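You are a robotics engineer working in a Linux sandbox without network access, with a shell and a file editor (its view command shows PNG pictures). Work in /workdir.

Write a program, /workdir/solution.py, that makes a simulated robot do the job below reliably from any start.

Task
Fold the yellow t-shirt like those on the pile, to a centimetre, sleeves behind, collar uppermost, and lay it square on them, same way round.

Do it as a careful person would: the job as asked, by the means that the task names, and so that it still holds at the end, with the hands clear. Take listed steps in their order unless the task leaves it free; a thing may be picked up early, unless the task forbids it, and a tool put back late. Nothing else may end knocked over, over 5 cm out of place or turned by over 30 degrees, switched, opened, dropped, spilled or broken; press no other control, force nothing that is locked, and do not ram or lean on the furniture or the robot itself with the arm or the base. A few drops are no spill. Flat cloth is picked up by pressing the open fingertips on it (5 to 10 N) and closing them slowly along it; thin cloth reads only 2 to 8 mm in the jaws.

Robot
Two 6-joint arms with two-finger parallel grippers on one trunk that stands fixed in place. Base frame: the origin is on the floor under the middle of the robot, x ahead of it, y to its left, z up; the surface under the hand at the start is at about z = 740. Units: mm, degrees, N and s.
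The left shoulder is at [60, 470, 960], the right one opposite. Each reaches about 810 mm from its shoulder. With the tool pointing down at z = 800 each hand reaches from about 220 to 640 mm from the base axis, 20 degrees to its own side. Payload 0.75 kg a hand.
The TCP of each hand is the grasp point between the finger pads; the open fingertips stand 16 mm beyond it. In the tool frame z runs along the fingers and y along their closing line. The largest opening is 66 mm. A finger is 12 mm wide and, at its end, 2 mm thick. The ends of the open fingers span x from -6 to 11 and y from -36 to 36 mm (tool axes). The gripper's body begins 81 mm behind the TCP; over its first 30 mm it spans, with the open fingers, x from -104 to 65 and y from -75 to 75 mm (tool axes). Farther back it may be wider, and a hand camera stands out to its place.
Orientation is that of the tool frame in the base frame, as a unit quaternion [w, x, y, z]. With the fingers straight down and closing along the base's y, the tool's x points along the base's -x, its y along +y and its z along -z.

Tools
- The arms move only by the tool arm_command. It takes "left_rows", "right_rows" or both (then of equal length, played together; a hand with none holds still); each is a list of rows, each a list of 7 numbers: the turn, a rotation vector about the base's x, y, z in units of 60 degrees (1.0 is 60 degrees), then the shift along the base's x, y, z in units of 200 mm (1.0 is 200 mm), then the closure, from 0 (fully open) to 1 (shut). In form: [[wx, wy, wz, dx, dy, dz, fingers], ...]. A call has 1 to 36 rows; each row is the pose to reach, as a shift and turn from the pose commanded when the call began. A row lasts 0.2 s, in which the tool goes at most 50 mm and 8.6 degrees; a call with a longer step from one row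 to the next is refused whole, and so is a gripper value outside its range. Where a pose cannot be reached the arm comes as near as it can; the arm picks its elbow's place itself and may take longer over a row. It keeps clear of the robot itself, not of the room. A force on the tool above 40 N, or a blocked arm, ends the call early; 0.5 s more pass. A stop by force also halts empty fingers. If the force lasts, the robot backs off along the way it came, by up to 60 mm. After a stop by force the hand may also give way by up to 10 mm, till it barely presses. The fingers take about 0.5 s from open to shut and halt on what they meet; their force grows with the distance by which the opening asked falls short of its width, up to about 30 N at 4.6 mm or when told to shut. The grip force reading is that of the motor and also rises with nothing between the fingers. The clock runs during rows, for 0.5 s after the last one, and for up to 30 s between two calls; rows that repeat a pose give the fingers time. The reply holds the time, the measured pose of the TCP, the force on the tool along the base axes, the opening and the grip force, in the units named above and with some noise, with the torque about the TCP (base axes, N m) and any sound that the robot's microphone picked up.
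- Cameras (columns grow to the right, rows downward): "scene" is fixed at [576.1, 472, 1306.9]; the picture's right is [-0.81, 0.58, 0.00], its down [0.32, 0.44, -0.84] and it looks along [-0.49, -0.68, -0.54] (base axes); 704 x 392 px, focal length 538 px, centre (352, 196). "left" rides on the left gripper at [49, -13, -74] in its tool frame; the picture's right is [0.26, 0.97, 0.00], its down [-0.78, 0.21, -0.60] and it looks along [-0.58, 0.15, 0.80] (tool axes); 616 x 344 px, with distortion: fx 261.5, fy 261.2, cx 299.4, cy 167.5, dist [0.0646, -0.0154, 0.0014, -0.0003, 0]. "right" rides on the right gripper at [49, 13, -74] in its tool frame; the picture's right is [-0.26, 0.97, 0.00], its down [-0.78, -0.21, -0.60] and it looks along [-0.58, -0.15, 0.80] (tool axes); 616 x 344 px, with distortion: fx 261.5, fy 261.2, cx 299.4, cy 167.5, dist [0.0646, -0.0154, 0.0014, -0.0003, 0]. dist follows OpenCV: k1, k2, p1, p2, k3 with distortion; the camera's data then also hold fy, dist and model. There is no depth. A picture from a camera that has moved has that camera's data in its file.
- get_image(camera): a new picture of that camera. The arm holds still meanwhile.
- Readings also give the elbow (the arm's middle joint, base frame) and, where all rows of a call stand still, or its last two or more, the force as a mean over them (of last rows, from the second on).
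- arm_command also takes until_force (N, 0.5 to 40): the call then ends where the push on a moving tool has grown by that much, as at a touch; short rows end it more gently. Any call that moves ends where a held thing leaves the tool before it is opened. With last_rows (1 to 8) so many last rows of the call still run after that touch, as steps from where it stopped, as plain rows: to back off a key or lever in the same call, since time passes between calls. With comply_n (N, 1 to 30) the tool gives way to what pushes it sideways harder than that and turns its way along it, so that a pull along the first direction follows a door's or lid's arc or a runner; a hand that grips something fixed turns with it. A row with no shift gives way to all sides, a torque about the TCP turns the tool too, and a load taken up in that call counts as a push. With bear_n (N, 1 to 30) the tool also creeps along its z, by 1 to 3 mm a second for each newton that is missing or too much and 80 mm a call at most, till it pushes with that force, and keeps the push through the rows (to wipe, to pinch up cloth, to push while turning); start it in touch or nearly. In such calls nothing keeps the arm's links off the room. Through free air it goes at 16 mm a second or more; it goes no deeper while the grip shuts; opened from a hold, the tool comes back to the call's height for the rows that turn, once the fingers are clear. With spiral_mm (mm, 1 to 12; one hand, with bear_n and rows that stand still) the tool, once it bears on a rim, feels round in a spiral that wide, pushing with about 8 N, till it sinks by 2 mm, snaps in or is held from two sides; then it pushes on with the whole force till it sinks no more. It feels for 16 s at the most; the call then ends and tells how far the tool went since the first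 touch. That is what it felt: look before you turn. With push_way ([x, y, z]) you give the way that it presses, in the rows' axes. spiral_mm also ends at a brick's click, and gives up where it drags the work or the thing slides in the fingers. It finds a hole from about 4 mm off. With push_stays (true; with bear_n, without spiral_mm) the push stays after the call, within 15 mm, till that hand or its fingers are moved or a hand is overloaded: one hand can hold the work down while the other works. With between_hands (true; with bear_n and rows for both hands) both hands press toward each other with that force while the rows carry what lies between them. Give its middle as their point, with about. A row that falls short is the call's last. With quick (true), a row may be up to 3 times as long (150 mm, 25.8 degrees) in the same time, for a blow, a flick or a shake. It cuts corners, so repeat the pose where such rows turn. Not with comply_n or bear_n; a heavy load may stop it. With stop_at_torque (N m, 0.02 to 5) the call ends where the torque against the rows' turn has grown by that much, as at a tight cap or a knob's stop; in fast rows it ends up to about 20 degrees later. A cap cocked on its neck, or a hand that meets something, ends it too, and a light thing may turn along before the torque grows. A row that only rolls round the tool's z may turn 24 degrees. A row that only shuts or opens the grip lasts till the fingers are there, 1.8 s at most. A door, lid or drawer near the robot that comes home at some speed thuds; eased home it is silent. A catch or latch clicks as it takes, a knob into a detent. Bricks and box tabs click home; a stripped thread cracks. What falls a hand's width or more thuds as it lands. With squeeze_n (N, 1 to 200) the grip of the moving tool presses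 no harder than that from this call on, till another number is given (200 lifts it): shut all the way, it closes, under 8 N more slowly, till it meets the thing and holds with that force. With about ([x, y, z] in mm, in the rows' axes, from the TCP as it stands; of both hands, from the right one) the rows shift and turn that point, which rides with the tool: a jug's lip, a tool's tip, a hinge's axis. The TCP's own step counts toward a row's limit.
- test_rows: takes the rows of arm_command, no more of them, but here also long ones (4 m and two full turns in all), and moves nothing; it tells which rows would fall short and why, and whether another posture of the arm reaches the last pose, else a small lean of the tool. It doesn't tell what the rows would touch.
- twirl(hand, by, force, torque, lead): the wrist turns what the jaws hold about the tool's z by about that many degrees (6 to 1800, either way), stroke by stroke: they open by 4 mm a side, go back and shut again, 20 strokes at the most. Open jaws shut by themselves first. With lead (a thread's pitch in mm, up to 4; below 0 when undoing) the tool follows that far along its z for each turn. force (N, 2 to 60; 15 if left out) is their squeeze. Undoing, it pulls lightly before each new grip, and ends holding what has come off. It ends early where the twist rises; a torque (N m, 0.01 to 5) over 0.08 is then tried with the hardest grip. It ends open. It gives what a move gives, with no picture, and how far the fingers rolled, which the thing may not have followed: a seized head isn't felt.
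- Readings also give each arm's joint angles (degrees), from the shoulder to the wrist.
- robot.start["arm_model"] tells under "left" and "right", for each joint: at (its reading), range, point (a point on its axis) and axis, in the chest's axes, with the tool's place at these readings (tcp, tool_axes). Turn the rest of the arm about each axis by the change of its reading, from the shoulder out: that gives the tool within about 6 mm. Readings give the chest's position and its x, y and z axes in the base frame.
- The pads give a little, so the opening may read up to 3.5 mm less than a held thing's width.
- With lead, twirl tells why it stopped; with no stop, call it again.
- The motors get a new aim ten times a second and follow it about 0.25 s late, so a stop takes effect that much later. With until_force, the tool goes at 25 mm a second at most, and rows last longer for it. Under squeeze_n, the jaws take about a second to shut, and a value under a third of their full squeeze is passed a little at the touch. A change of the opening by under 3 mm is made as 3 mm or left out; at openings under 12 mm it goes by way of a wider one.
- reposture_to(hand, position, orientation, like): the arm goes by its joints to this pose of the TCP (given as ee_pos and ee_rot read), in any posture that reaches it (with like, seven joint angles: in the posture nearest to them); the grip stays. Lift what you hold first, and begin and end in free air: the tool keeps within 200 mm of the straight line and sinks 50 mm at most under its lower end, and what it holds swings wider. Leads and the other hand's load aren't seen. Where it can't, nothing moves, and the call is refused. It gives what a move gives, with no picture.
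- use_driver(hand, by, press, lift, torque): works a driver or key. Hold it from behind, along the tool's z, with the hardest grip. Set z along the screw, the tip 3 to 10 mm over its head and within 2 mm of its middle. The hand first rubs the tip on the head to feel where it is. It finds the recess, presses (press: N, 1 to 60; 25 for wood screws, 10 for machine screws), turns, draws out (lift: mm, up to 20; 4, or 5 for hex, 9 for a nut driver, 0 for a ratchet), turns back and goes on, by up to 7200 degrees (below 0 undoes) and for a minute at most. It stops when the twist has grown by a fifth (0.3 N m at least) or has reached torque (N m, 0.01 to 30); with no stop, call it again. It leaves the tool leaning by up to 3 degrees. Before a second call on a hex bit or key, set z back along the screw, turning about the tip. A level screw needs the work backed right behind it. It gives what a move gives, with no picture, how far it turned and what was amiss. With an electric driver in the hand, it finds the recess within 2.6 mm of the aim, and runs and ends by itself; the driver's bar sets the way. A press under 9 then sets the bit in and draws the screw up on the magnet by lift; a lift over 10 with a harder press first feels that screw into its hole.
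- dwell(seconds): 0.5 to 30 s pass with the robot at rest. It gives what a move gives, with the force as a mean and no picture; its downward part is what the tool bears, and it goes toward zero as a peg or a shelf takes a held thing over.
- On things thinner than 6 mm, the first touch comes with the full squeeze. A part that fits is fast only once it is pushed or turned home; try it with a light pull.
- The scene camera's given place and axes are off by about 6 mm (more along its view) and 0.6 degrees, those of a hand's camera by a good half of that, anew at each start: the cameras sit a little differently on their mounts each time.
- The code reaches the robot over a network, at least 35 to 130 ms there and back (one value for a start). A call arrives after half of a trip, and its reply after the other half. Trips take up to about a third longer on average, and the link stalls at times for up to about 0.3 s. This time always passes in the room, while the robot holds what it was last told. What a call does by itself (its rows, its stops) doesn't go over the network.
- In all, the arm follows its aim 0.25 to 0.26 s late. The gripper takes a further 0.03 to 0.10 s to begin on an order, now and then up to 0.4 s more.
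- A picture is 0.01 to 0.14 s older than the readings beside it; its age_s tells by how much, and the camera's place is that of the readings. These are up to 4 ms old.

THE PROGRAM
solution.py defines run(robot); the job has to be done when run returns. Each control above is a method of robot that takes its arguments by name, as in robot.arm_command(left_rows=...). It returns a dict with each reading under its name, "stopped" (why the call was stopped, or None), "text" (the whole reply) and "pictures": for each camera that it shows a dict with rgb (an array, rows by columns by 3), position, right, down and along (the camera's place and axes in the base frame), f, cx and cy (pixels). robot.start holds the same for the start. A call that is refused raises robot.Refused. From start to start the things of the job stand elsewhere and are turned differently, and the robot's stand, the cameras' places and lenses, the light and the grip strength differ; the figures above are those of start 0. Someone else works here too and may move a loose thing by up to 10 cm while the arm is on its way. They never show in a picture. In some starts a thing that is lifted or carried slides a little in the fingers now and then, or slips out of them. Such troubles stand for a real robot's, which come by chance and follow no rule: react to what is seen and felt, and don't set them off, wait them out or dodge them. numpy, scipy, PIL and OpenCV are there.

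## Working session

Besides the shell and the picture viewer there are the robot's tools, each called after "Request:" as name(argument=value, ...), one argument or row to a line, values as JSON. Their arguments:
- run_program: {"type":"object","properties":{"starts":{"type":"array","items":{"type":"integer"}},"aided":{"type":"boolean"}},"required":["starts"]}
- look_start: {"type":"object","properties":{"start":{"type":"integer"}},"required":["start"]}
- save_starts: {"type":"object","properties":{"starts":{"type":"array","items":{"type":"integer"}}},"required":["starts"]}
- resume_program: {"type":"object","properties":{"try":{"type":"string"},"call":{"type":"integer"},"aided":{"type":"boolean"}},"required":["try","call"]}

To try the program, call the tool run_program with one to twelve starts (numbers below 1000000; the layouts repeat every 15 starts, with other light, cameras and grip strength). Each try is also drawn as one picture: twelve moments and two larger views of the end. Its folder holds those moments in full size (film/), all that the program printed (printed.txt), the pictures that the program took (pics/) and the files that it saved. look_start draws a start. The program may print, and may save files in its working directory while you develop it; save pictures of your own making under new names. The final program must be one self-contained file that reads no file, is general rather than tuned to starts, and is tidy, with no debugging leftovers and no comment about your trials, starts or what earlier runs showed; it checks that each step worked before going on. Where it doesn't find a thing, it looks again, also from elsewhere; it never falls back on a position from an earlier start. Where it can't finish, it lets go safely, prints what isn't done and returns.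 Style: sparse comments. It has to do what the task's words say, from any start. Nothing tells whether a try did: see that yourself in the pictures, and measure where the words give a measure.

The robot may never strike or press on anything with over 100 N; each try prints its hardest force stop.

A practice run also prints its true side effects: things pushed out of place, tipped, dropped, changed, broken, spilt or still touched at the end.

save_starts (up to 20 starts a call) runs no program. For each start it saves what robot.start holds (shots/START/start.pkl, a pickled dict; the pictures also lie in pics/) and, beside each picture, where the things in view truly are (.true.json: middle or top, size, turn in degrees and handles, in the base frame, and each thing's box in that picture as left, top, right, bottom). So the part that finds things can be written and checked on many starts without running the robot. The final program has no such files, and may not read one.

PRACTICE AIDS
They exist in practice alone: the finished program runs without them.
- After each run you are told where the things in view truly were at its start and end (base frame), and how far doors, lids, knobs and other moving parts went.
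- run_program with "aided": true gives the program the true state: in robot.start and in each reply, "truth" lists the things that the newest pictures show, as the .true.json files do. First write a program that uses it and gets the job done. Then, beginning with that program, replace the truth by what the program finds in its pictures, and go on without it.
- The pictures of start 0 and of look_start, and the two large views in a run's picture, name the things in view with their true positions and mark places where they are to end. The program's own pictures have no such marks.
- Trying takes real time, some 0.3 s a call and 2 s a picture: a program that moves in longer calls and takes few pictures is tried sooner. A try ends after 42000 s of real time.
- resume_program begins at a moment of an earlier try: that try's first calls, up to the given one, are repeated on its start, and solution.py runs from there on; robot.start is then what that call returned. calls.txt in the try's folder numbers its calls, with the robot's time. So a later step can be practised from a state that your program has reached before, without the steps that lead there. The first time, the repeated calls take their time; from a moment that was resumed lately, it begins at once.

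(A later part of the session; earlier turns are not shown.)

```bash
cd /workdir; cat src/job.py | head -420
```

```text
COLLAR_X = 250.0
PILE_TOP = 61.0


class Job:
    def __init__(self, robot):
        self.rig = Rig(robot)
        self.arms = self.rig.arms
        self.home = self.pile = self.shirt = None
        self.stacked, self.outline = False, FOLDED
        self.deeper = 0.0

    def retry(self, step, tries=3):
        """Does a step; if it goes wrong, lets go, looks again and repeats it with a deeper pinch."""
        for count in range(tries):
            self.deeper = 4.0 * count
            try:
                return step()
            except Trouble as why:
                print(f"{step.__name__}: {why}")
                self.release()
                if count == tries - 1:
                    raise Trouble(f"{step.__name__} failed") from why
                self.look_at_shirt()

    def release(self):
        """Sets down what the hands hold and lifts them clear."""
        rig, paths = self.rig, {}
        for h in HANDS:
            xy, height = rig.tip(h)[:2], rig.tip(h)[2] - TABLE
            floor = 25 + PILE_TOP * (self.pile is not None and np.abs(self.pile.local(xy)).max() < 150)
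            low = min(height, floor) if rig.holds(h) else height
            paths[h] = [(at(xy, low),), (None, None, 0.5), (None,), (at(xy, max(low, 160)),)]
        try:
            rig.follow(paths)
        except Trouble:
            rig.follow({h: [(rig.tip(h) + 60 * UP, None, 0.5)] for h in HANDS})

    # Looking

    def overview(self):
        """Views of the whole table, from new places until they show both the shirt and the pile."""
        views = []
        for x, y, lean in ((275, 330, -20), (400, 200, -20), (400, 480, -10)):
            views += look(self.rig, {h: (at((x, SIDE[h] * y), 340), tool(0, lean), 0) for h in HANDS})
            views.append(self.rig.view("scene"))
            try:
                return views, find_shirt(views, 10).middle, find_pile(views).middle
            except Trouble as why:
                print(why)
        raise Trouble("the shirt or the pile can't be found")

    def get_bearings(self):
        rig, left, right = self.rig, self.arms["left"], self.arms["right"]
        views, heap, pile = self.overview()
        heap, pile = at(heap, 20), at(pile, 60)
        for swing in (0, 30):
            views += look(rig, {"left": (at((480, 330), 280), tool(swing - 100, -15), 0),
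                                "right": peer(right, pile, 90 - swing, 25, 300)})
            views += look(rig, {"left": peer(left, heap, -10 - swing, 5, 250),
                                "right": peer(right, pile, swing, 0, 260)})
            views += look(rig, {h: peer(self.arms[h], heap, SIDE[h] * (swing - 90), 35, 280) for h in HANDS})
            errors, rig.dazzled = calibrate(views, rig.errors)
            if not rig.dazzled:
                break
        for h in rig.dazzled:
            errors[View.ERRORS[h]] = 0
        rig.adopt(errors)
        views = rig.realign([v.correct(errors) for v in views], 10)
        self.shirt, top = find_shirt(views[-4:], 10), find_pile([v for v in views if v.camera not in rig.dazzled])
        self.home = self.pile = self.fit_pile(top, -cv2.minAreaRect(np.float32(top.rim[:, ::-1]))[2], 0)[0]
        note("home", self.home.origin, self.home.angle)  #D
        tint, bare = carve(views, 0, "tinted"), (self.shirt.field < -30) & (top.field < -36)
        self.free, seen_free = (-depth_map(ndimage.binary_opening(blocked & bare, iterations=7))
                                for blocked in (~(tint < 0.3), tint > 0.3))
        lane = np.stack(np.meshgrid(np.arange(380, 680, 20), np.arange(-150, 151, 20)), -1)
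        y = max(range(25, -40, -5), key=lambda y: min(MAP.sample(seen_free, lane + [0, y]).min(), 40))
        self.frame = self.place = Frame((COLLAR_X, y), 0)
        note("place", y)  #D

    def look_at_shirt(self, middle=190.0, end=100.0, height=4.0):
        try:
            self.shirt = survey(self.rig, self.frame, middle, end, height)
            if self.shirt.in_view > 0.85:
                SPY.show()  #D
                return
            centre = self.shirt.middle
        except Trouble:
            centre = self.overview()[1]
        note("look again", centre)  #D
        self.shirt = survey(self.rig, Frame(centre, 0), 0, -60, height)

    def fit_pile(self, top, angle, trust=3.0):
        """The pile's frame, headed toward the collars, and how far its outline is from the expected one."""
        fits = [top.fit(self.outline, Frame(top.middle, angle + quarter)) for quarter in range(0, 360, 90)]
        return fits[0] if self.stacked or fits[0][1] < trust else min(fits, key=lambda fit: fit[1])

    def look_at_pile(self, guess):
        """Finds the pile near guess by its top shirt."""
        arm, views = self.arms["right"], []
        for swing, distance in ((0, 320), (60, 380), (-50, 400)):
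            yaw = bearing(guess.origin - arm.shoulder[:2]) + swing
            views += look(self.rig, {"right": peer(arm, at(guess.origin, 60), yaw, 12, distance)})
            try:
                top = find_shirt(views, PILE_TOP + 5) if self.stacked else find_pile(views)
            except Trouble:
                continue
            guess, gap = self.fit_pile(top, guess.angle)
            note("pile seen", guess.origin.round(), round(guess.angle), round(gap, 1), round(top.in_view, 2)); SPY.pile()  #D
            if top.in_view > (0.55 if swing < 0 else 0.75) and gap < (8 if self.stacked else 4):
                self.pile = guess
                return
        raise Trouble("the pile can't be made out")

    def follow_pile(self):
        """Looks at the pile again. If someone has moved it, that move stays."""
        before = self.pile
        self.look_at_pile(before)
        if np.linalg.norm(self.pile.origin - before.origin) > 30:
            self.home = Frame(self.home.origin + self.pile.origin - before.origin,
                              self.home.angle + self.pile.angle - before.angle)

    def body(self, tolerance=11.0):
        """The frame at the middle of the hem, if the shirt's body lies open and face down."""
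        shirt, E = self.shirt, Frame(self.shirt.middle, self.frame.angle)
        E, gap = shirt.fit(BODY, Frame(E((np.median(shirt.edge(E, [-60, 0, 60], (1, 0))), 0)), E.angle))
        note("hem", E.origin.round(), round(E.angle, 1), round(gap, 1), shirt.print_area())  #D
        if gap > tolerance or shirt.edge(E, 0, (-1, 0)) < 190 or shirt.print_area() > 300:
            raise Trouble("the shirt's body doesn't lie open and face down")
        return E

    # The pile

    def shift_pile(self, faults, nearer=0.25):
        """Slides the pile until none of faults(place, angle) is above zero, and tells the worst that is left."""
        def miss(place, angle):
            beyond = sum(np.maximum(fault + 10, 0) ** 2 for fault in faults(place, angle))
            return np.sqrt(beyond) + 0.04 * self.astray(place, angle) + nearer * np.maximum(np.real(place) - 430, 0)

        def worst():
            return max(faults(complex(*self.pile.origin), self.pile.angle))

        free = self.free if self.stacked else np.minimum(self.free, -self.shirt.field)
        if worst() > 0:
            self.follow_pile()
        for _ in range(7):
            plan = plan_push(self.arms, self.pile, miss, lambda xy: MAP.sample(free, xy)) if worst() > 0 else None
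            if plan is None:
                break
            note("push", *[np.round(p, 1) if not isinstance(p, str) else p for p in plan])  #D
            try:
                push(self.rig, *plan[:4])
            except Trouble as why:
                print(f"push: {why}")
                self.release()
            self.look_at_pile(Frame(pairs(plan[4]), plan[5]))
        note("SHIFTED", round(worst()))  #D
        return worst()

    def astray(self, place, angle):
        return np.hypot(abs(place - complex(*self.home.origin)), 1.4 * (angle - self.home.angle))

    def intrusion(self, place, angle):
        """How far the pile reaches into the room that the spread shirt needs."""
        reach = HALF[1] * abs(np.cos(np.radians(angle))) + HALF[0] * abs(np.sin(np.radians(angle)))
        return np.imag(place) + reach + 240 - self.place.origin[1]

    def clear_room(self):
        self.shift_pile(lambda place, angle: [self.intrusion(place, angle)])

    def fetch_pile(self):
        """Slides the pile to where both hands can lay the folded shirt on it."""
        G = self.packet()[0]
        shoulder = complex(*self.arms["left"].shoulder[:2])
        keep_off = [(complex(*G(p)), gap) for p, gap in (((-90, -64), 48), ((-20, -90), 15), ((80, -90), 15))]

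        def faults(place, angle):
            def distance(p):
                local = (p - place) / spin(angle)
                return np.hypot(np.maximum(abs(local.real) - HALF[0], 0), np.maximum(abs(local.imag) - HALF[1], 0))
            far, near, other = (place + spin(angle) * p for p in (120 + 66j, -90 + 66j, -90 - 66j))
            return [*(gap - distance(p) for p, gap in keep_off), abs(far - shoulder) - 755, abs(near - shoulder) - 735,
                    220 - np.minimum(np.real(near), np.real(other)), 2 * (abs(angle - 10) - 28)]
        if self.shift_pile(faults) > 40:
            raise Trouble("the pile can't be brought into reach of both hands")

    def return_pile(self):
        if self.home and self.shift_pile(lambda place, angle: [self.astray(place, angle) - 22], 0) > 18:
            raise Trouble("the pile isn't back in its place")

    # Laying the shirt flat

    def spread(self):
        """Lifts the shirt by both cuffs and lays it out toward the robot."""
        rig, centre = self.rig, at(self.shirt.middle, 20)
        views = look(rig, {h: peer(self.arms[h], centre, -90 * SIDE[h], 28, 340) for h in HANDS})
        self.shirt = find_shirt(views + look(rig, {"left": peer(self.arms["left"], centre, -10, 5, 330)}), 10)
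        grips = {h: Grip(self.arms[h], *cuff, 10, 0, centred=True)
                 for h, cuff in cuffs(self.shirt, askew=self.deeper > 4).items()}
        note("cuffs", [(g.spot.round(), round(g.angle), g.gap) for g in grips.values()])  #D
        pinch(rig, grips, 4)
        y = self.place.origin[1] + max(self.intrusion(complex(*self.pile.origin), self.pile.angle), 0)
        middle = np.mean([g.spot for g in grips.values()], axis=0)
        half = max(120, np.linalg.norm(grips["left"].spot - middle))
        shake = [(520, 185, 350 + dz) for dz in (-45, 0, -45, 0, -45, 0)] * (self.deeper > 0)
        way = [(520, 180, 350), *shake, (610, 188, 322), (610, 188, 322), (580, 188, 268), (350, 190, 60), (295, 190, 20)]
        rig.follow({h: [(at(middle + [0, s * half], 150), tool(-90 * s, 25)),
                        *((at((x, y + s * w), z),) for x, w, z in way), (None, None, 0.6),
                        (at((295, y + s * 205), 24), None, 0.4), (at((295, y + s * 215), 110),)]
                    for h, s in SIDE.items()})
        self.frame = self.place
        self.look_at_shirt()
        self.body(7)

    def draw(self, beyond=0.0):
        """Draws the shirt by the corners of its hem to its place for folding."""
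        E, grips, ends = self.body(), {}, {}
        for h, s in SIDE.items():
            w = self.shirt.edge(E, -24, (0, s)) - 20 - self.deeper
            grips[h] = Grip(self.arms[h], E((-24, s * w)), E.angle - 100 * s, 38 + self.deeper, 10)
        half = max(np.linalg.norm(grips["left"].spot - grips["right"].spot) / 2, 119 - self.deeper)
        for h, s in SIDE.items():
            end = self.place((LENGTH + beyond - 24, s * (half + V["dwide"])))
            ends[h] = end, 80 * s, upright(self.arms[h], at(end, 10), -100 * s, 10)
        pinch(self.rig, grips)
        self.rig.follow({h: [(at(end, 20), R)] for h, (end, _, R) in ends.items()}, 25)
        let_go(self.rig, ends, 12, 0.3)
        self.look_at_shirt(230, 150)
        self.body()

    def draw_out(self):
        self.draw(V["pull"] + 10)

    def turn_sleeves(self):
        """Turns the sleeves, which have come down flopped onto the back, over toward the robot."""
        E, grips, ends = self.body(), {}, {}
        crease = -self.shirt.edge(E, [-60, 0, 60], (-1, 0)).mean()
        if crease < -340:
            return
        for h, s in SIDE.items():
            span = self.shirt.edge(E, crease + np.arange(25, 90, 10), (0, s)).max()
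            w = min(160 + self.deeper, span - 14)
            u = self.shirt.edge(E, s * w, (1, 0))
            if u > crease + 110 and span > w + 20:
                w += 10
                u = self.shirt.edge(E, s * w, (1, 0))
            u = min(u, crease + 110) - 21 - self.deeper / 2
            grips[h] = Grip(self.arms[h], E((u, s * w)), E.angle + 180 + 15 * s, 36, 10)
            ends[h] = E((2 * crease - u - 25 - V["pull"], s * (w + 6))), E.angle + 180, grips[h].R
        pinch(self.rig, grips)
        self.rig.follow({h: arc(g.spot, g.R, ends[h][0], g.R, 45, 22) for h, g in grips.items()}, 35)
        let_go(self.rig, ends, 12, 0.3)
        self.look_at_shirt()

    def comb(self, E, hand, height):
        """Strokes a shoulder over toward the robot while the other hand holds the hem down."""
        rig, s, other = self.rig, SIDE[hand], HANDS[hand == "left"]
        arm, holder, back = self.arms[hand], self.arms[other], -E.axes[0]
        hold = min((E((-30, s * w)) for w in range(50, -70, -5)),
                   key=lambda xy: max(np.linalg.norm(xy - holder.shoulder[:2]), 712))
        start, end = E((-218, s * 48)), E((max(-400, 252 - E((0, s * 48))[0]), s * 48))
        aloof, R0, R = (upright(arm, at(xy, 5), E.angle + 90 - 30 * s, lean, 8)
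                        for xy, lean in ((start, 16), (start, 6), (end, -4)))
        Q = holder.reachable(at(hold, 0), tool(E.angle + 75 * s, 28), 14)
        travel(rig, {other: (at(hold, 110), Q, 1), hand: (at(start + [0, 180 * s], 200), aloof, 0)})
        rig.follow({other: [(at(hold, z),) for z in (40, 10, -3, -3)]})
        rig.follow({hand: [(at(start + along * back, z),) for along, z in ((-12, 100), (-12, 30), (20, 30))]}, 30)
        rig.take_up_error([hand])
        rig.trim[hand][2] = np.clip(TABLE + 30 - rig.tip(hand)[2], -30, 30)
        rig.follow({hand: [(at(start - 10 * back, 30),), (at(start, height), R0), (at(end, height), R),
                           (at(end + 8 * back, 50),), (at(end, 130),)]}, 22)
        rig.forget_error()
        rig.follow({other: [(at(hold, 40),), (at(hold - [0, 60 * s], 150),)],
                    hand: [(None,), (at(end + [20, 140 * s], 200),)]})

    def smooth_shoulders(self):
        lines = np.arange(30, 131, 10)
        for height, allowed in ((V["cz"], 6), (V["cz"] - 2, 13), (V["cz"] - 4, 22)):
            E = self.body()
            short = {h: np.mean(LENGTH - np.interp(lines, *SHOULDER) - self.shirt.edge(E, s * lines, (-1, 0)))
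                     for h, s in SIDE.items()}
            note("short", height, np.round([*short.values()]))  #D
            if max(short.values()) < allowed:
                break
            for h in HANDS:
                if short[h] >= allowed:
                    self.comb(E, h, height)
            self.look_at_shirt()
        self.check_flat()

    def check_flat(self):
        E = self.body()
        F, gap = self.shirt.fit(FLAT, Frame(E((-LENGTH, 0)), E.angle))
        note("flat", F.origin.round(), round(F.angle, 1), round(gap, 1))  #D
        if gap > 11:
            raise Trouble("the shirt doesn't lie flat")
        self.frame = F
        note("hemwidth", sum(self.half_widths(340).values()))  #D

    def lay_flat(self):
        self.retry(self.spread)
        self.clear_room()
        self.retry(self.draw_out)
        self.retry(self.turn_sleeves)
        self.retry(self.smooth_shoulders, 2)
        off = np.abs(self.place.local(self.frame.origin)).max()
        if off > 24 or abs(self.frame.angle) > 5 or sum(self.half_widths(340).values()) < V["narrow"]:
            self.retry(self.draw)
            self.check_flat()

    # Folding

    def half_widths(self, rows):
        return {h: self.shirt.edge(self.frame, rows, (0, s)) for h, s in SIDE.items()}

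    def fold_in(self, hand, start, end, gap, height):
        """Pinches a side at start and lays it over to end; both are along and out from the middle line, and a slant."""
        rig, F, s = self.rig, self.frame, SIDE[hand]
        grip = Grip(self.arms[hand], F((start[0], s * start[1])), F.angle - s * (90 + start[2]), gap + self.deeper)
        goal = F((end[0], s * end[1]))
        R = upright(self.arms[hand], at(goal, 20), F.angle - s * (90 - end[2]))
        pinch(rig, {hand: grip})
        rig.follow({hand: arc(grip.spot, grip.R, goal, R, max(0.38 * (start[1] - end[1]) - 20, 33), height + 4)}, 35)
        let_go(rig, {hand: (goal, F.angle - 90 * s, R)}, height, V["brush"])
        self.look_at_shirt(height=6)
        note("widths", *self.half_widths([45, 100, 160, 220, 290, 345]).values())  #D

    def cuff(self, hand):
        """The pinch in the middle of a cuff: along and out from the middle line, and its slant."""
        rim = self.frame.local(self.shirt.rim) * [1, SIDE[hand]]
        rim = rim[(rim[:, 0] > 40) & (rim[:, 0] < 240)]
        corner = rim[rim[:, 1].argmax()]
        ring = rim[abs(np.linalg.norm(rim - corner, axis=1) - 52) < 3] - corner
        along = unit(ring[np.argmax(ring @ [1, 0.3])])
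        spot = corner + V["salong"] * along + (V["sdeep"] + self.deeper) * np.array([along[1], -along[0]])
        return *spot, np.clip(-bearing(along) - 15, 5, 50)

    def fold_sleeves(self):
        """Folds the sleeves onto the back; the second one makes up for where the first one's crease came to lie."""
        rows = np.arange(70, 200, 4)
        for h, other, lag, sleeve, height in zip(HANDS, HANDS[::-1], V["lag"], (174, 181), (18, 22)):
            widths, crease = self.half_widths(rows), V["line"]
            if widths[h].max() > 125:
                if widths[other].max() < 125:
                    crease += np.clip(V["line"] + 1.5 - widths[other].mean(), -5, 5)
                u, w, slant = self.cuff(h)
                end = np.clip(u - lag, 100, 128), 2 * crease - sleeve - 1.3 * np.clip(w - 180, -12, 10), 20
                note("sleeve", np.round([u, w, slant]), round(end[1]))  #D
                self.fold_in(h, (u, w, slant), end, 38, height)
                if self.half_widths(rows)[h].max() > 125:
                    raise Trouble("a sleeve still sticks out")

    def fold_hem(self):
        """Folds the lower sides in where they flare out wider than the upper ones."""
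        rows = np.arange(300, 356, 5)
        for _ in range(3):
            self.centre_frame(220)
            flares = {h: widths.max() for h, widths in self.half_widths(rows).items()}
            note("flares", *flares.values())  #D
            h = max(HANDS, key=flares.get)
            if flares[h] < V["flare"]:
                break
            u = min(self.shirt.edge(self.frame, SIDE[h] * (flares[h] - 25), (1, 0)), LENGTH - 15) - 38
            w = self.half_widths(u)[h] - 21 - self.deeper
            goal = max(w - max(2 * (flares[h] - V["hemw"]), V["roll"]), 24)
            note("tuck", h, round(u), round(w), round(goal))  #D
            self.fold_in(h, (u, w, 0), (u + 3 + 0.5 * max(flares[h] - 110, 0), goal, 0), 41, 14)
        self.centre_frame(320)
        if max(widths.max() for widths in self.half_widths(np.arange(50, 341, 10)).values()) > 108:
            raise Trouble("the sides aren't folded in")

    def centre_frame(self, row):
        """Sets the frame from the middle of the collar to the middle of the folded shirt at that row."""
        F, widths = self.frame, self.half_widths([row - 20, row, row + 15])
        collar = -np.mean([self.shirt.edge(F, s * np.arange(20, 56, 3), (-1, 0)).max() for s in (1, -1)])
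        neck = self.shirt.fit(COLLAR, Frame(F((collar, 0)), F.angle))[0].origin
        self.frame = Frame(neck, bearing(F((row, np.mean(widths["left"] - widths["right"]) / 2)) - neck))
        note("centre", F.local(self.frame.origin).round(), round(self.frame.angle - F.angle, 1))  #D

    def fold_half(self):
        """Draws the shirt taut by its shoulders and lays them over onto the hem."""
        rig, F, shirt, grips, ends, paths = self.rig, self.frame, self.shirt, {}, {}, {}
        deep = 22 + self.deeper
        spans = {h: edge - deep for h, edge in self.half_widths(60).items()}
        w = np.mean([*spans.values()]) + V["hwide"]
        rows = {h: 24 - shirt.edge(F, s * spans[h], (-1, 0)) for h, s in SIDE.items()}
        pull = np.clip(F((V["T"] - min(rows.values()), 0))[0] - V["xend"], 10, F((min(rows.values()), 0))[0] - 238)
        note("half", rows, spans, pull)  #D
        for h, s in SIDE.items():
            arm, u = self.arms[h], rows[h]
            grips[h] = Grip(arm, F((u, s * spans[h])), F.angle - 45 * s, deep + 22, 14, 3)
            back, end = F((u - pull, s * spans[h])), F((V["T"] - u - pull, s * w - V["hside"]))
            ends[h] = end, F.angle + 45 * s, upright(arm, at(end, V["hz"]), F.angle + 45 * s, 20)
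            paths[h] = [(at(back, 28),), *arc(back, grips[h].R, end, ends[h][2], V["hrise"], V["hz"] + 10)]
        pinch(rig, grips)
        if V["film"]: paths = film(rig, paths, F)  #D
        rig.follow(paths, V["hspeed"])
        let_go(rig, ends, V["hz"], V["hbrush"])
        self.look_at_packet()
        _, length, width = self.packet()
        if abs(length - 2 * HALF[0]) > 40 or abs(width - 2 * HALF[1]) > 40:
            raise Trouble(f"the folded shirt measures {length:.0f} by {width:.0f} mm")

    def look_at_packet(self):
        self.look_at_shirt(280, 260, 12)

    def packet(self, angle=None):
        """The folded shirt's middle and heading, its length and its width."""
        shirt = self.shirt
        G = shirt.fit(FOLDED, Frame(shirt.middle, self.frame.angle if angle is None else angle))[0]
        left, right = (shirt.edge(G, [-55, -30, 0, 30, 55], (0, s)) for s in (1, -1))
        near, far = (shirt.edge(G, [-48, -24, 0, 24, 48], (s, 0)) for s in (-1, 1))
        near, far = (np.mean([edge[:2].max(), edge[3:].max()]) for edge in (near, far))
        note("packet", G.origin.round(), round(G.angle), round(self.frame.angle), "L %.0f W %.0f" % (near + far, left.mean() + right.mean()), *(shirt.edge(G, [-48, 0, 48], (s, 0)) for s in (-1, 1)), left, right)  #D
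        left, right = left.mean(), right.mean()
        return Frame(G(((far - near) / 2, (left - right) / 2)), G.angle), near + far, left + right

    def stack(self):
```

```bash
cd /workdir; sed -n 420,490p src/job.py; cat src/shape.py
```

```text
    def stack(self):
        """Draws the folded shirt by the corners of its fold onto the pile."""
        rig, (G, length, _) = self.rig, self.packet()
        pile, deep, grips, ends, paths = self.pile, V["deep"] + self.deeper, {}, {}, {}
        far = min(range(120, 69, -10), key=lambda ahead: max(
            np.linalg.norm(pile((ahead, 66)) - self.arms["left"].shoulder[:2]), 762))
        high = max(105, 150 + G.local(pile((far, 0)))[0] - length / 2)
        note("high", round(high), far, G.local(pile((120, 0))).round())  #D
        for h, s in SIDE.items():
            w, lean = s * V["w"], 30 if h == "left" else 10
            u = deep - self.shirt.edge(G, w, (-1, 0))
            grips[h] = Grip(self.arms[h], G((u, w)), G.angle, deep + 18, lean, 3)
            R, wide, last = tool(pile.angle - 90 * s, lean), w + s * V["twide"], u + V["bias"]
            ends[h] = pile((last, wide)), pile.angle + 180, R
            more = V["more"] + 16 * (h == "left")
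            way = ((far + 10, 130, high - PILE_TOP), (far, 0, high - PILE_TOP + 15), (0.8 * far, 0, 90 + more),
                   (0.4 * far, 0, 107 + more), (0, 0, 98 + 0.6 * more), (last + 25, 0, 66), (last + 4, 0, 24))
            paths[h] = [(at(G((u + 10, w)), 70),), (at(G((u + 35, w)), 105),),
                        *((at(pile((ahead, wide + aside)), PILE_TOP + up), R) for ahead, aside, up in way)]
        pinch(rig, grips)
        if V["film"] > 1: paths = film(rig, paths, pile)  #D
        rig.follow(paths, V["tspeed"])
        let_go(rig, ends, PILE_TOP + V["tz"], V["tbrush"])
        self.stacked = True

    def check_stack(self):
        rig, pile, arms = self.rig, self.pile, self.arms
        views = []
        for end in (-1, 1):
            views += look(rig, {h: peer(arms[h], at(pile((end * s * 85, 0)), 70), pile.angle - 90 * s, 24, 320)
                                for h, s in SIDE.items()})
        self.shirt = find_shirt(views, PILE_TOP + 5)
        G, length, width = self.packet(pile.angle)
        self.outline, off = pile.local(self.shirt.rim[::4]), np.linalg.norm(G.origin - pile.origin)
        note("STACK", pile.local(G.origin).round(), round(length), round(width), pile.origin.round(), round(pile.angle, 1), self.shirt.print_area()); SPY.show(); SPY.pile(); SPY.stack(self.shirt.rim)  #D
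        print(f"The shirt on the pile measures {length:.0f} by {width:.0f} mm; it is {off:.0f} mm off the pile's "
              f"middle and turned by {abs(G.angle - pile.angle):.0f} degrees.")
        if np.abs([length, width] - 2 * HALF).max() > 10.5:
            raise Trouble("it isn't within a centimetre of the others' size")
        if off > 15 or abs(G.angle - pile.angle) > 6:
            raise Trouble("it doesn't lie square on the pile")

    def do(self):
        self.get_bearings()
        self.clear_room()
        self.retry(self.lay_flat)
        self.retry(self.fold_sleeves)
        self.retry(self.fold_hem)
        self.retry(self.fold_half, 2)
        self.fetch_pile()
        self.follow_pile()
        self.look_at_packet()
        self.retry(self.stack)
        self.check_stack()


def run(robot):
    robot = spy_on(robot)  #D
    job = Job(robot)
    SPY.rig = job.rig  #D
    if V["resume"]: resume(job)  #D
    for step in (job.do, job.release, job.return_pile, lambda: travel(job.rig, {})):
        try:
            step()
        except (Trouble, robot.Refused) as why:
            print(f"Not done: {why}")
        except Exception: import traceback; print(traceback.format_exc()[-600:])  #D
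    SPY.save()  #D


class Colours:
    """What the pixels of a view show, judged against the bare table's colour."""

    def __init__(self, view):
        rgb = blur(view.rgb, 0.6) + 4
        light = rgb.mean(-1)
        bare = (light > 0.7 * np.percentile(light, 90)) & (np.ptp(np.log(rgb), axis=-1) < 0.45)
        white = np.percentile(rgb[bare] if bare.any() else rgb.reshape(-1, 3), 60, axis=0)
        glare = np.clip((white.min() - 240) / 15, 0, 1)
        pale, clipped = glare * (rgb[..., 0] > 235), (rgb[..., 2] > 250) & (glare > 0.65)
        rgb /= white
        r, g, b = np.moveaxis(np.log(rgb), -1, 0)
        self.yellow, self.red = np.float32((np.maximum(r, g) - b) * (1 + 0.8 * pale)), r - g
        self.blue = b - np.where(clipped, r, np.maximum(r, g))
        self.tinted = np.maximum(abs(r - b), abs(2 * g - r - b))
        soft = blur(rgb, 1.0)
        robot = (soft.max(-1) < 0.45 + 0.15 * glare) & (np.ptp(soft, axis=-1) < 0.09)
        robot = cv2.morphologyEx(np.uint8(robot), cv2.MORPH_OPEN, np.ones((5, 5)))
        self.clear = cv2.erode(np.float32(1 - robot), np.ones((9, 9)), borderValue=0)


MAP = Grid((130, -640), (830, 640), 2.0)


def carve(views, height, colour):
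    """The least that any view shows of a colour at that height over each cell; nan where none sees the cell."""
    points = MAP.points(height)
    least = np.full(MAP.shape, np.nan, np.float32)
    for view in views:
        layers = np.dstack([getattr(view.colours, colour), view.colours.clear])
        value, clear = np.moveaxis(view.warp(layers, points), -1, 0)
        least = np.fmin(least, np.where((clear > 0.99) & (view.steepness(points) > 0.5), value, np.nan))
    return least


def depth_map(mask):
    """How far each cell lies inside the mask; below zero outside."""
    inner, outer = (ndimage.distance_transform_edt(m) - 0.5 for m in (mask, ~mask))
    return np.float32(MAP.step * np.where(mask, inner, -outer))


class Frame:
    """Axes on the table: the first along angle, the second to its left."""

    def __init__(self, origin, angle):
        self.origin, self.angle = np.array(origin, float), angle
        self.axes = np.array([heading(angle), heading(angle + 90)])

    def __call__(self, local):
        return self.origin + np.asarray(local, float) @ self.axes

    def local(self, xy):
        return (np.asarray(xy, float) - self.origin) @ self.axes.T


class Shape:
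    """The largest patch of a colour."""

    def __init__(self, views, heights, colour, level):
        signal = np.fmax.reduce([carve(views, height, colour) for height in np.ravel(heights)])
        self.views, self.seen = views, ~np.isnan(signal)
        nearest = ndimage.distance_transform_edt(~self.seen, return_distances=False, return_indices=True)
        labels, count = ndimage.label(ndimage.binary_opening(signal[tuple(nearest)] > level, iterations=2))
        sizes = np.bincount(labels[self.seen], minlength=count + 1)[1:]
        if not count or sizes.max() * MAP.step ** 2 < 3000:
            raise Trouble(f"no {colour} shirt is in sight")
        self.mask = ndimage.binary_fill_holes(labels == 1 + sizes.argmax())
        self.middle, self.field = MAP.xy[self.mask & self.seen].mean(0), depth_map(self.mask)
        rim = max(cv2.findContours(np.uint8(self.mask), cv2.RETR_EXTERNAL, cv2.CHAIN_APPROX_NONE)[0], key=len)
        self.rim = MAP.place(rim[:, 0, ::-1])
        self.in_view = np.mean(self.seen[rim[:, 0, 1], rim[:, 0, 0]])

    def depth(self, xy):
        """How far inside the outline the points lie."""
        return MAP.sample(self.field, xy, -99)

    def edge(self, frame, across, way):
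        """How far the outline reaches along a direction of the frame, on lines at the given offsets across it."""
        steps, way = np.arange(-450, 450, 0.5), np.array(way, float)
        lines = np.multiply.outer(across, np.abs(way[::-1]))[..., None, :] + steps[:, None] * way
        inside = self.depth(frame(lines)) > 0
        met, reach = inside.any(-1), steps[-1 - np.argmax(inside[..., ::-1], -1)]
        if met.mean() < 0.6:
            raise Trouble("the shirt doesn't lie where it should")
        return np.where(met, reach, reach.min())[()]

    def fit(self, points, frame):
        """The frame near the given one that puts points on the outline, and their mean distance from it."""
        points = points[MAP.sample(np.float32(self.seen), frame(points)) > 0.5]
        if len(points) < 12:
            return frame, np.inf

        def gaps(p):
            return self.depth(Frame(p[:2], p[2])(points))
        best = optimize.least_squares(gaps, [*frame.origin, frame.angle], loss="soft_l1", f_scale=3,
                                      x_scale=[1, 1, 0.3])
        return Frame(best.x[:2], wrap(best.x[2])), np.abs(best.fun).mean()

    def print_area(self):
        """How much of the red print on the chest shows."""
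        return np.sum((carve(self.views, 10, "red") > 0.75) & self.mask) * MAP.step ** 2


def trace(corners, step=8.0):
    """Points along a polyline and along its mirror image."""
    corners = np.array(corners, float)
    half = np.vstack([np.linspace(a, b, max(2, int(np.linalg.norm(b - a) / step)))
                      for a, b in zip(corners, corners[1:])])
    return np.vstack([half, half * [1, -1]])


# Outlines of this kind of shirt: flat from the collar on, its body from the hem, and folded about its middle.
LENGTH = 385.0
SHOULDER = (25, 47, 115, 222), (10, 0, 40, 95)
COLLAR = trace([(12, 0), (10, 25), (0, 47), (13, 69)], 4)
FLAT = np.vstack([trace([(12, 0), (10, 25), (0, 47), (40, 115)]), trace([(190, 143), (370, 144)]),
                  trace([(384, 120), (384, 0)])])
BODY = np.vstack([trace([(-130, 144), (-15, 144)]), trace([(0, 130), (0, 0)])])
FOLDED = trace([(90, 0), (92, 30), (94, 47), (79, 73), (62, 86), (10, 85), (-70, 80), (-89, 69), (-95, 0)])


def find_shirt(views, height=4.0):
    return Shape(views, height, "yellow", 0.6)


def find_pile(views):
    return Shape(views, 45, "blue", 0.15)


class Sighting:
    """The shirt's outline in one view, to be compared with the shirt as other cameras see it."""

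    def __init__(self, view, shirt, height):
        yellow, points = carve([view], height, "yellow"), MAP.points(height)
        inside, outside = (ndimage.binary_opening(mask, iterations=2) for mask in (yellow > 0.6, yellow < 0.6))
        rim = inside & ndimage.binary_dilation(outside) & shirt.seen & (shirt.field > -70)
        self.rays = (points[rim & (view.steepness(points) > 0.75)][::4] - view.eye) @ view.R
        self.view, self.shirt, self.height = view, shirt, height

    def gaps(self, errors):
        view = self.view.correct(errors)
        sight = self.rays @ view.R.T
        return self.shirt.depth(view.eye[:2] + sight[:, :2] * (TABLE + self.height - view.eye[2]) / sight[:, 2:])


def match_outlines(sightings, errors):
    """Joint and camera errors that make the sightings agree, for cameras to which the table looks plain white."""
    free = np.unique(np.r_[tuple(View.ERRORS[s.view.camera] for s in sightings)])
    errors = errors.copy()

    def misfit(values):
        errors[free] = values
        # One view shows a little more cloth than several agree on, so only the differences of the gaps count.
        gaps = np.concatenate([g - g.mean() for g in (s.gaps(errors) for s in sightings) if len(g)] + [[0]])
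        return np.append(values / View.SPREAD[free], 0.3 * np.sign(gaps) * np.sqrt(np.log1p((gaps / 4) ** 2)))
    errors[free] = optimize.least_squares(misfit, errors[free], x_scale=View.SPREAD[free], max_nfev=40).x
    return errors


def cuffs(shirt, askew=False):
    """For each hand a pinch (spot, heading, gap) on the end of cloth that sticks out on its side."""
    rim = shirt.rim
    spans = np.abs(rim[:, None, 1] - rim[:, 1])
    if spans.max() < 300:
        spans = np.linalg.norm(rim[:, None] - rim, axis=-1)
    ends = sorted(rim[list(np.unravel_index(spans.argmax(), spans.shape))], key=lambda end: -end[1])
    if askew:
        # A shirt laid out by a cuff and a corner of its hem has the other cuff farthest off the line between them.
        corner = rim[np.abs((rim - ends[0]) @ heading(bearing(ends[0] - ends[1]) + 90)).argmax()]
        ends[np.linalg.norm(ends - corner, axis=1).argmin()] = corner
    found = {}
    for hand, end in zip(HANDS, ends):
        out = SIDE[hand] * unit(ends[0] - ends[1])
        near = rim[np.linalg.norm(rim - end, axis=1) < 50] - end
        ring = near[np.linalg.norm(near, axis=1) > 46]
        along = unit(ring[np.argmax(ring @ out)])
        # A blunt end is gathered along its edge, a narrow one is straddled.
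        if along @ out > -0.46:
            found[hand] = end + 25 * along - 12 * unit(out - (out @ along) * along), bearing(along), 42
        else:
            across = heading(bearing(out) + 90)
            chord = near[near @ out > -16] @ across
            found[hand] = end - 17 * out + across * (chord.min() + chord.max()) / 2, bearing(across), 62
    return found
```

```bash
cd /workdir; cat src/core.py src/see.py
```

```text
import functools
import itertools
import re

import cv2
import numpy as np
from scipy import ndimage, optimize
from scipy.spatial.transform import Rotation

HANDS = ("left", "right")
SIDE = {"left": 1, "right": -1}
TABLE = 740.0
UP = np.array([0.0, 0.0, 1.0])
TIP = 16.0
JAW = 66.0
SAG = 6.0


class Trouble(Exception):
    pass


def unit(v):
    v = np.asarray(v, float)
    return v / (np.linalg.norm(v, axis=-1, keepdims=True) + 1e-9)


def heading(deg):
    return np.array([np.cos(np.radians(deg)), np.sin(np.radians(deg))])


def bearing(v):
    return np.degrees(np.arctan2(v[1], v[0]))


def wrap(deg):
    return (deg + 180) % 360 - 180


def at(xy, height):
    return np.array([xy[0], xy[1], TABLE + height])


def turn(rotvec_deg):
    return Rotation.from_rotvec(rotvec_deg, degrees=True).as_matrix()


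def turn_between(a, b):
    return Rotation.from_matrix(b @ a.T).as_rotvec(degrees=True)


def tool(yaw, lean=0.0):
    """Fingers down, closing across the heading yaw, with their tips swung ahead by lean."""
    return turn([0, 0, yaw]) @ turn([0, -lean, 0]) @ np.diag([-1.0, 1.0, -1.0])


class Arm:
    """Reach and calibration of one arm. Poses are those of the point between the fingertips."""

    def __init__(self, hand, start):
        model = start["arm_model"][hand]
        points = np.array(model["point"]) + start["chest position"]
        self.side, self.shoulder = SIDE[hand], points[1]
        self.upper = np.linalg.norm(points[3] - points[1])
        self.fore = np.linalg.norm(points[5] - points[3])
        self.length = np.linalg.norm(np.array(model["tcp"]) - model["point"][5]) + TIP
        self.offsets = np.zeros(6)

    def chain(self, tip, R):
        """Joint axes, points on them, and the room left to the arm's limits (about mm)."""
        wrist = tip - self.length * R[:, 2]
        d = wrist - self.shoulder
        span, out = np.linalg.norm(d), unit(d * [1, 1, 0])
        a, b = self.upper, self.fore
        bend = np.arccos(np.clip((a * a + span * span - b * b) / (2 * a * span), -1, 1))
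        drop = np.arctan2(d @ out, d[2]) - bend
        elbow = self.shoulder + a * (np.sin(drop) * out + np.cos(drop) * UP)
        across, forearm = np.cross(UP, out), unit(wrist - elbow)
        hinge = unit(np.cross(forearm, R[:, 2]))
        pitch = np.degrees(np.arccos(np.clip(forearm @ R[:, 2], -1, 1)))
        roll = np.degrees(np.arccos(np.clip(hinge @ R[:, 1], -1, 1)))
        trunk = np.interp(tip[2] - TABLE, (45, 75, 120, 200), (240 + 90 * R[0, 2], 212, 205, 120))
        room = min(a + b - 6 - span, 3 * (80 - np.degrees(drop)), 3 * (123 - pitch), 3 * (pitch - 15),
                   3 * (165 - roll), d @ out - 90, tip[0] - trunk)
        axes = np.array([UP, across, across, forearm, hinge, R[:, 2]])
        return axes, np.array([self.shoulder, self.shoulder, elbow, wrist, wrist, wrist]), room

    def room(self, tip, R):
        return self.chain(tip, R)[2]

    def error(self, tip, R):
        """Turn (degrees) and shift from the read pose to the true one."""
        axes, points, _ = self.chain(tip, R)
        return self.offsets @ axes, np.radians(self.offsets) @ np.cross(axes, tip - points)

    def reachable(self, tip, R, need=8.0):
        """R, leaned from or to the shoulder as far as it takes to reach tip."""
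        axis = np.cross(unit((tip - self.shoulder) * [1, 1, 0]), UP)
        tried = []
        for deg in sorted(range(-30, 62, 2), key=abs):
            Q = turn(axis * deg) @ R
            tried.append((self.room(tip, Q), Q))
            if tried[-1][0] >= need:
                break
        return max(tried, key=lambda t: t[0])[1]


class Rig:
    """Moves both hands along paths given as true fingertip poses."""

    def __init__(self, robot):
        self.robot = robot
        self.reply = robot.start
        self.arms = {h: Arm(h, robot.start) for h in HANDS}
        self.told = {h: self.read(h) for h in HANDS}
        self.goal = {h: self.pose(h) for h in HANDS}
        self.trim = {h: np.zeros(3) for h in HANDS}
        self.closure = {h: float(np.clip(1 - self.opening(h) / JAW, 0, 1)) for h in HANDS}
        self.errors, self.unsure = np.zeros(len(View.SPREAD)), set()
        self.dazzled, self.sightings = [], []

    def adopt(self, errors):
        self.errors = errors
        for h in HANDS:
            self.arms[h].offsets = errors[View.ERRORS[h]][:6]
            self.goal[h] = self.pose(h)

    def realign(self, views, height):
        """Sets the dazzled cameras by the shirt's outline, and gives the views back corrected."""
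        others = [v for v in views if v.camera not in self.dazzled]
        if self.dazzled and others:
            shirt = find_shirt(others, height)
            self.sightings += [Sighting(v, shirt, height) for v in views if v.camera in self.dazzled]
            self.adopt(match_outlines(self.sightings, self.errors))
        return [v.correct(self.errors) for v in views]

    def read(self, hand):
        R = Rotation.from_quat(np.roll(self.reply[hand + "_ee_rot"], -1)).as_matrix()
        return np.array(self.reply[hand + "_ee_pos"]) + TIP * R[:, 2], R

    def pose(self, hand):
        tip, R = self.read(hand)
        spin, shift = self.arms[hand].error(tip, R)
        return tip + shift, turn(spin) @ R

    def tip(self, hand):
        return self.pose(hand)[0]

    def opening(self, hand):
        return self.reply[hand + "_opening"]

    def holds(self, hand):
        return self.closure[hand] > 0.9 and self.opening(hand) > 0.8

    def force(self, hand):
        return np.array(self.reply[hand + "_contact_force"])

    def aim(self, hand, tip, R):
        R = self.arms[hand].reachable(tip, R)
        spin, shift = self.arms[hand].error(tip, R)
        return tip - shift + self.trim[hand], turn(-spin) @ R

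    def follow(self, paths, speed=45.0):
        """paths: hand -> waypoints (tip, R, closure), passed together; None keeps a value."""
        aims, closure = [], dict(self.closure)
        for i in range(max(map(len, paths.values()))):
            legs = {}
            for h, path in paths.items():
                begin = (*self.goal[h], closure[h])
                given = (*path[min(i, len(path) - 1)], None, None)
                end = [old if new is None else new for old, new in zip(begin, given)]
                legs[h] = begin, end, turn_between(begin[1], end[1])
                self.goal[h], closure[h] = (np.array(end[0], float), end[1]), end[2]
            steps = max(max(np.linalg.norm(e[0] - b[0]) / speed, np.linalg.norm(w) / 8) for b, e, w in legs.values())
            for u in np.linspace(0, 1, max(1, int(np.ceil(steps - 1e-6))) + 1)[1:]:
                aims.append({h: (*self.aim(h, b[0] + u * (e[0] - b[0]), turn(u * w) @ b[1]), b[2] + u * (e[2] - b[2]))
                             for h, (b, e, w) in legs.items()})
        while aims:
            rows, reached = self._rows(aims)
            done = self._send(rows)
            if self.reply["stopped"]:
                self.goal.update({h: self.pose(h) for h in paths})
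                self.forget_error()
                raise Trouble(re.split(r"[;(]", self.reply["stopped"].split(": ", 1)[-1])[0].strip())
            aims = aims[max(1, reached[done - 1]):]

    def _rows(self, aims):
        """The next call's rows, in steps short enough, and how many aims each row has reached."""
        rows, reached = [{h: (*self.told[h], self.closure[h]) for h in aims[0]}], []
        for count, aim in enumerate(aims):
            last = rows[-1]
            spins = {h: turn_between(last[h][1], aim[h][1]) for h in aim}
            parts = int(np.ceil(max(max((np.linalg.norm(aim[h][0] - last[h][0]) + 2.5) / 49.5,
                                        np.linalg.norm(spins[h]) / 8.5) for h in aim)))
            for u in np.linspace(0, 1, parts + 1)[1:]:
                rows.append({h: (tip + u * (aim[h][0] - tip), turn(u * spins[h]) @ R, c + u * (aim[h][2] - c))
                             for h, (tip, R, c) in last.items()})
                reached.append(count + (u == 1))
        return rows[1:37], reached

    def _send(self, rows):
        """Plays the rows and tells how many of them were done."""
        call = {}
        for h in rows[0]:
            tip0, R0 = self.told[h]
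            call[h + "_rows"] = [[*map(float, turn_between(R0, R) / 60),
                                  *map(float, (tip - tip0 - TIP * (R - R0)[:, 2]) / 200),
                                  float(np.clip(closure, 0, 1))] for tip, R, closure in (row[h] for row in rows)]
        self.reply = self.robot.arm_command(**call)
        cut = re.search(r"(?:stopped in|out of reach).*?row (\d+)", self.reply["text"])
        done = int(np.clip(int(cut.group(1)), 1, len(rows))) if cut else len(rows)
        for h, (tip, R, closure) in rows[done - 1].items():
            if self.reply["stopped"] or f"{h} hand out of reach" in self.reply["text"]:
                tip, R = self.read(h)
                tip = tip + SAG * UP * (not self.reply["stopped"])
                self.unsure.add(h)
            self.told[h], self.closure[h] = (tip, R), closure
        return done

    def resync(self):
        """After a stop or a row that fell short the commanded pose isn't known; this sets it anew. For free air only."""
        for h in sorted(self.unsure):
            tip, R = self.told[h]
            try:
                self.reply = self.robot.reposture_to(
                    hand=h, position=(tip - TIP * R[:, 2]).tolist(), like=list(self.reply[h + "_joint angles"]),
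                    orientation=np.roll(Rotation.from_matrix(R).as_quat(), 1).tolist())
                self.unsure.remove(h)
                note("resync", h, (self.read(h)[0] - tip).round(), self.reply["text"][:80].replace("\n", " "))  #D
            except self.robot.Refused as why:
                print(f"resync: {why}")

    def take_up_error(self, hands, gain=0.8):
        """Lets the next aims make up for how far the hands rest beside their goals."""
        for h in hands:
            self.trim[h][:2] = np.clip(self.trim[h] + gain * (self.goal[h][0] - self.tip(h)), -25, 25)[:2]

    def forget_error(self):
        self.trim = {h: np.zeros(3) for h in HANDS}

    def view(self, camera):
        picture = self.robot.get_image(camera=camera)["pictures"][camera]
        mount = (self.arms[camera], self.read(camera)) if camera in HANDS else ()
        return View(camera, picture, *mount).correct(self.errors)


class Grid:
    """A map of a level plane, seen from above: rows run along x, columns along y."""

    def __init__(self, low, high, step):
        self.low, self.step = np.array(low, float), step
        self.xy = np.stack(np.meshgrid(*(np.arange(a, b, step) for a, b in zip(low, high)), indexing="ij"), -1)
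        self.shape = self.xy.shape[:2]

    def points(self, height):
        return np.dstack([self.xy, np.full(self.shape, TABLE + height)])

    def place(self, cells):
        return self.low + self.step * np.asarray(cells, float)

    def cells(self, xy):
        return (np.asarray(xy, float) - self.low) / self.step

    def sample(self, image, xy, outside=0.0):
        cells = np.moveaxis(self.cells(xy), -1, 0)
        values = ndimage.map_coordinates(image, cells.reshape(2, -1), output=float, order=1, cval=outside)
        return values.reshape(cells.shape[1:])

    def draw(self, polygon):
        image = np.zeros(self.shape, np.uint8)
        cv2.fillPoly(image, [np.round(16 * self.cells(polygon)[:, ::-1]).astype(np.int32)], 1, shift=4)
        return image > 0


class View:
    """One picture. Its camera's pose is the given one, corrected by basis @ errors."""

    ERRORS = {"left": slice(0, 12), "right": slice(12, 24), "scene": slice(24, 30)}
    SPREAD = np.array(([1.2, 0.5, 0.5, 2.5, 2.0, 2.5] + [0.3] * 3 + [2.0] * 3) * 2 + [0.5] * 3 + [5.0] * 3)

    def __init__(self, camera, picture, arm=None, hand_pose=None):
        self.camera, self.rgb = camera, picture["rgb"]
        self.focal = np.array([picture["f"], picture.get("fy", picture["f"])])
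        self.centre = np.array([picture["cx"], picture["cy"]])
        self.dist = np.array(picture.get("dist", np.zeros(5)), float)
        self.given = np.stack([picture[k] for k in ("right", "down", "along")], 1), np.array(picture["position"])
        block = np.eye(6)
        if arm:
            axes, points, _ = arm.chain(*hand_pose)
            joints = np.vstack([axes.T, np.radians(np.cross(axes, self.given[1] - points)).T])
            block = np.hstack([joints, np.kron(np.eye(2), hand_pose[1])])
        self.basis = np.zeros((6, len(self.SPREAD)))
        self.basis[:, self.ERRORS[camera]] = block
        self.R, self.eye = self.given

    def colours(self):
        return Colours(self)

    def correct(self, errors):
        change = self.basis @ errors
        self.R, self.eye = turn(change[:3]) @ self.given[0], self.given[1] + change[3:]
        return self

    def project(self, points):
        local = ((points - self.eye) @ self.R).astype(np.float32)
        x, y = np.moveaxis(local[..., :2] / np.maximum(local[..., 2:], 1e-3), -1, 0)
        r2 = np.minimum(x * x + y * y, 3)
        k1, k2, p1, p2, k3 = self.dist
        scale = 1 + r2 * (k1 + r2 * (k2 + r2 * k3))
        u = x * scale + 2 * p1 * x * y + p2 * (r2 + 2 * x * x)
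        v = y * scale + 2 * p2 * x * y + p1 * (r2 + 2 * y * y)
        return np.where(r2[..., None] < 3, np.stack([u, v], -1) * self.focal + self.centre, -99).astype(np.float32)

    def warp(self, image, points):
        return cv2.remap(image, self.project(points), None, cv2.INTER_LINEAR)

    def steepness(self, points):
        return unit(self.eye - points)[..., 2]

    def grain(self, grid):
        """The bare table's grain laid out on grid, and where it is seen."""
        rgb = cv2.GaussianBlur(self.rgb.astype(np.float32), (0, 0), 0.7) + 3
        warmth, light = np.log(rgb[..., 0] / rgb[..., 2]), rgb.mean(-1)
        bright = light > 0.55 * np.percentile(light, 85)
        usual = np.median(warmth[bright & (np.abs(warmth) < 0.5)])
        bare = cv2.erode(np.float32(bright & (warmth > usual - 0.15) & (warmth < usual + 0.45)), np.ones((7, 7)))
        points = grid.points(0)
        signal, bare = np.moveaxis(self.warp(np.dstack([warmth - 0.5 * np.log(light), bare]), points), -1, 0)
        seen = np.float32((bare > 0.99) & (self.steepness(points) > 0.43))
        fine, coarse = (blur(signal * seen, s) / (blur(seen, s) + 1e-6) for s in (0.8, 4))
        return np.clip(fine - coarse, -0.08, 0.08) * seen, seen


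def blur(image, sigma):
    return cv2.GaussianBlur(np.asarray(image, np.float32), (0, 0), sigma)


def match_grain(first, second, reach, least, half=20):
    """Cells of the first map and the cells of the second that show the same patch of table."""
    (a, seen_a), (b, seen_b) = first, second
    cover = np.minimum(*(cv2.blur(seen, (2 * half, 2 * half)) for seen in (seen_a, seen_b)))
    b = np.pad(b, reach)
    found = []
    for i, j in half * (1 + np.argwhere(cover[half:-half:half, half:-half:half] > 0.75)):
        score = cv2.matchTemplate(b[i - half:i + half + 2 * reach, j - half:j + half + 2 * reach],
                                  a[i - half:i + half, j - half:j + half], cv2.TM_CCORR_NORMED)
        p, q = np.unravel_index(score.argmax(), score.shape)
        if score[p, q] > least and 0 < min(p, q) and max(p, q) < 2 * reach:
            nudge = [(s[0] - s[2]) / (2 * (s[0] + s[2]) - 4 * s[1] - 1e-9)
                     for s in (score[p - 1:p + 2, q], score[p, q - 1:q + 2])]
            found.append([[i, j], [i + p - reach + nudge[0], j + q - reach + nudge[1]]])
    return np.reshape(found, (-1, 2, 2)) - 0.5


def calibrate(views, errors):
    """Joint and camera errors that make all views agree on the table's grain, and the hands that saw too little of it."""
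    grid = Grid((180, -640), (820, 640), 2.0)
    basis = np.array([v.basis for v in views])
    for reach, least in ((30, 0.5), (24, 0.5), (18, 0.5), (14, 0.55), (6, 0.6), (3, 0.65)):
        maps = [v.correct(errors).grain(grid) for v in views]
        index, rays = [], []
        for pair in itertools.combinations(range(len(views)), 2):
            for cells in match_grain(maps[pair[0]], maps[pair[1]], reach, least):
                index.append(pair)
                rays.append([(at(grid.place(c), 0) - views[k].eye) @ views[k].R for k, c in zip(pair, cells)])
        if len(index) < 20:
            return errors, HANDS
        index, rays = np.array(index), np.array(rays)
        for step in range(20):
            for v in views:
                v.correct(errors)
            eyes = np.array([v.eye for v in views])[index]
            sight = np.einsum("nkij,nkj->nki", np.array([v.R for v in views])[index], rays)
            sight *= (TABLE - eyes[..., 2:]) / sight[..., 2:]
            # The grain runs along y, so a match tells less in that direction.
            weights = np.array([1.0, 0.5])
            gap = np.diff((eyes + sight)[..., :2], axis=1)[:, 0] * weights
            moves = np.concatenate([np.radians(np.cross(np.eye(3), sight[:, :, None])),
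                                    np.broadcast_to(np.eye(3), (*index.shape, 3, 3))], 2)
            moves = (moves - moves[..., 2:] * (sight / sight[..., 2:])[:, :, None])[..., :2] * weights
            slope = np.diff(np.einsum("nkmi,nkmp->nkip", moves, basis[index]), axis=1)[:, 0]
            trust = 0.3 / (1 + (gap ** 2).sum(1) / max(1.0, reach * 0.8 ** step) ** 2)
            normal = np.einsum("n,nip,niq->pq", trust, slope, slope, optimize=True) + np.diag(View.SPREAD ** -2)
            pull = np.einsum("n,nip,ni->p", trust, slope, gap) + errors / View.SPREAD ** 2
            errors = errors - np.linalg.solve(normal, pull)
    for v in views:
        v.correct(errors)
    agreed = index[np.linalg.norm(gap, axis=1) < 2]
    note("cal", [sum(views[k].camera == hand for k in agreed.ravel()) for hand in HANDS])  #D
    return errors, [hand for hand in HANDS if sum(views[k].camera == hand for k in agreed.ravel()) < 150]
```

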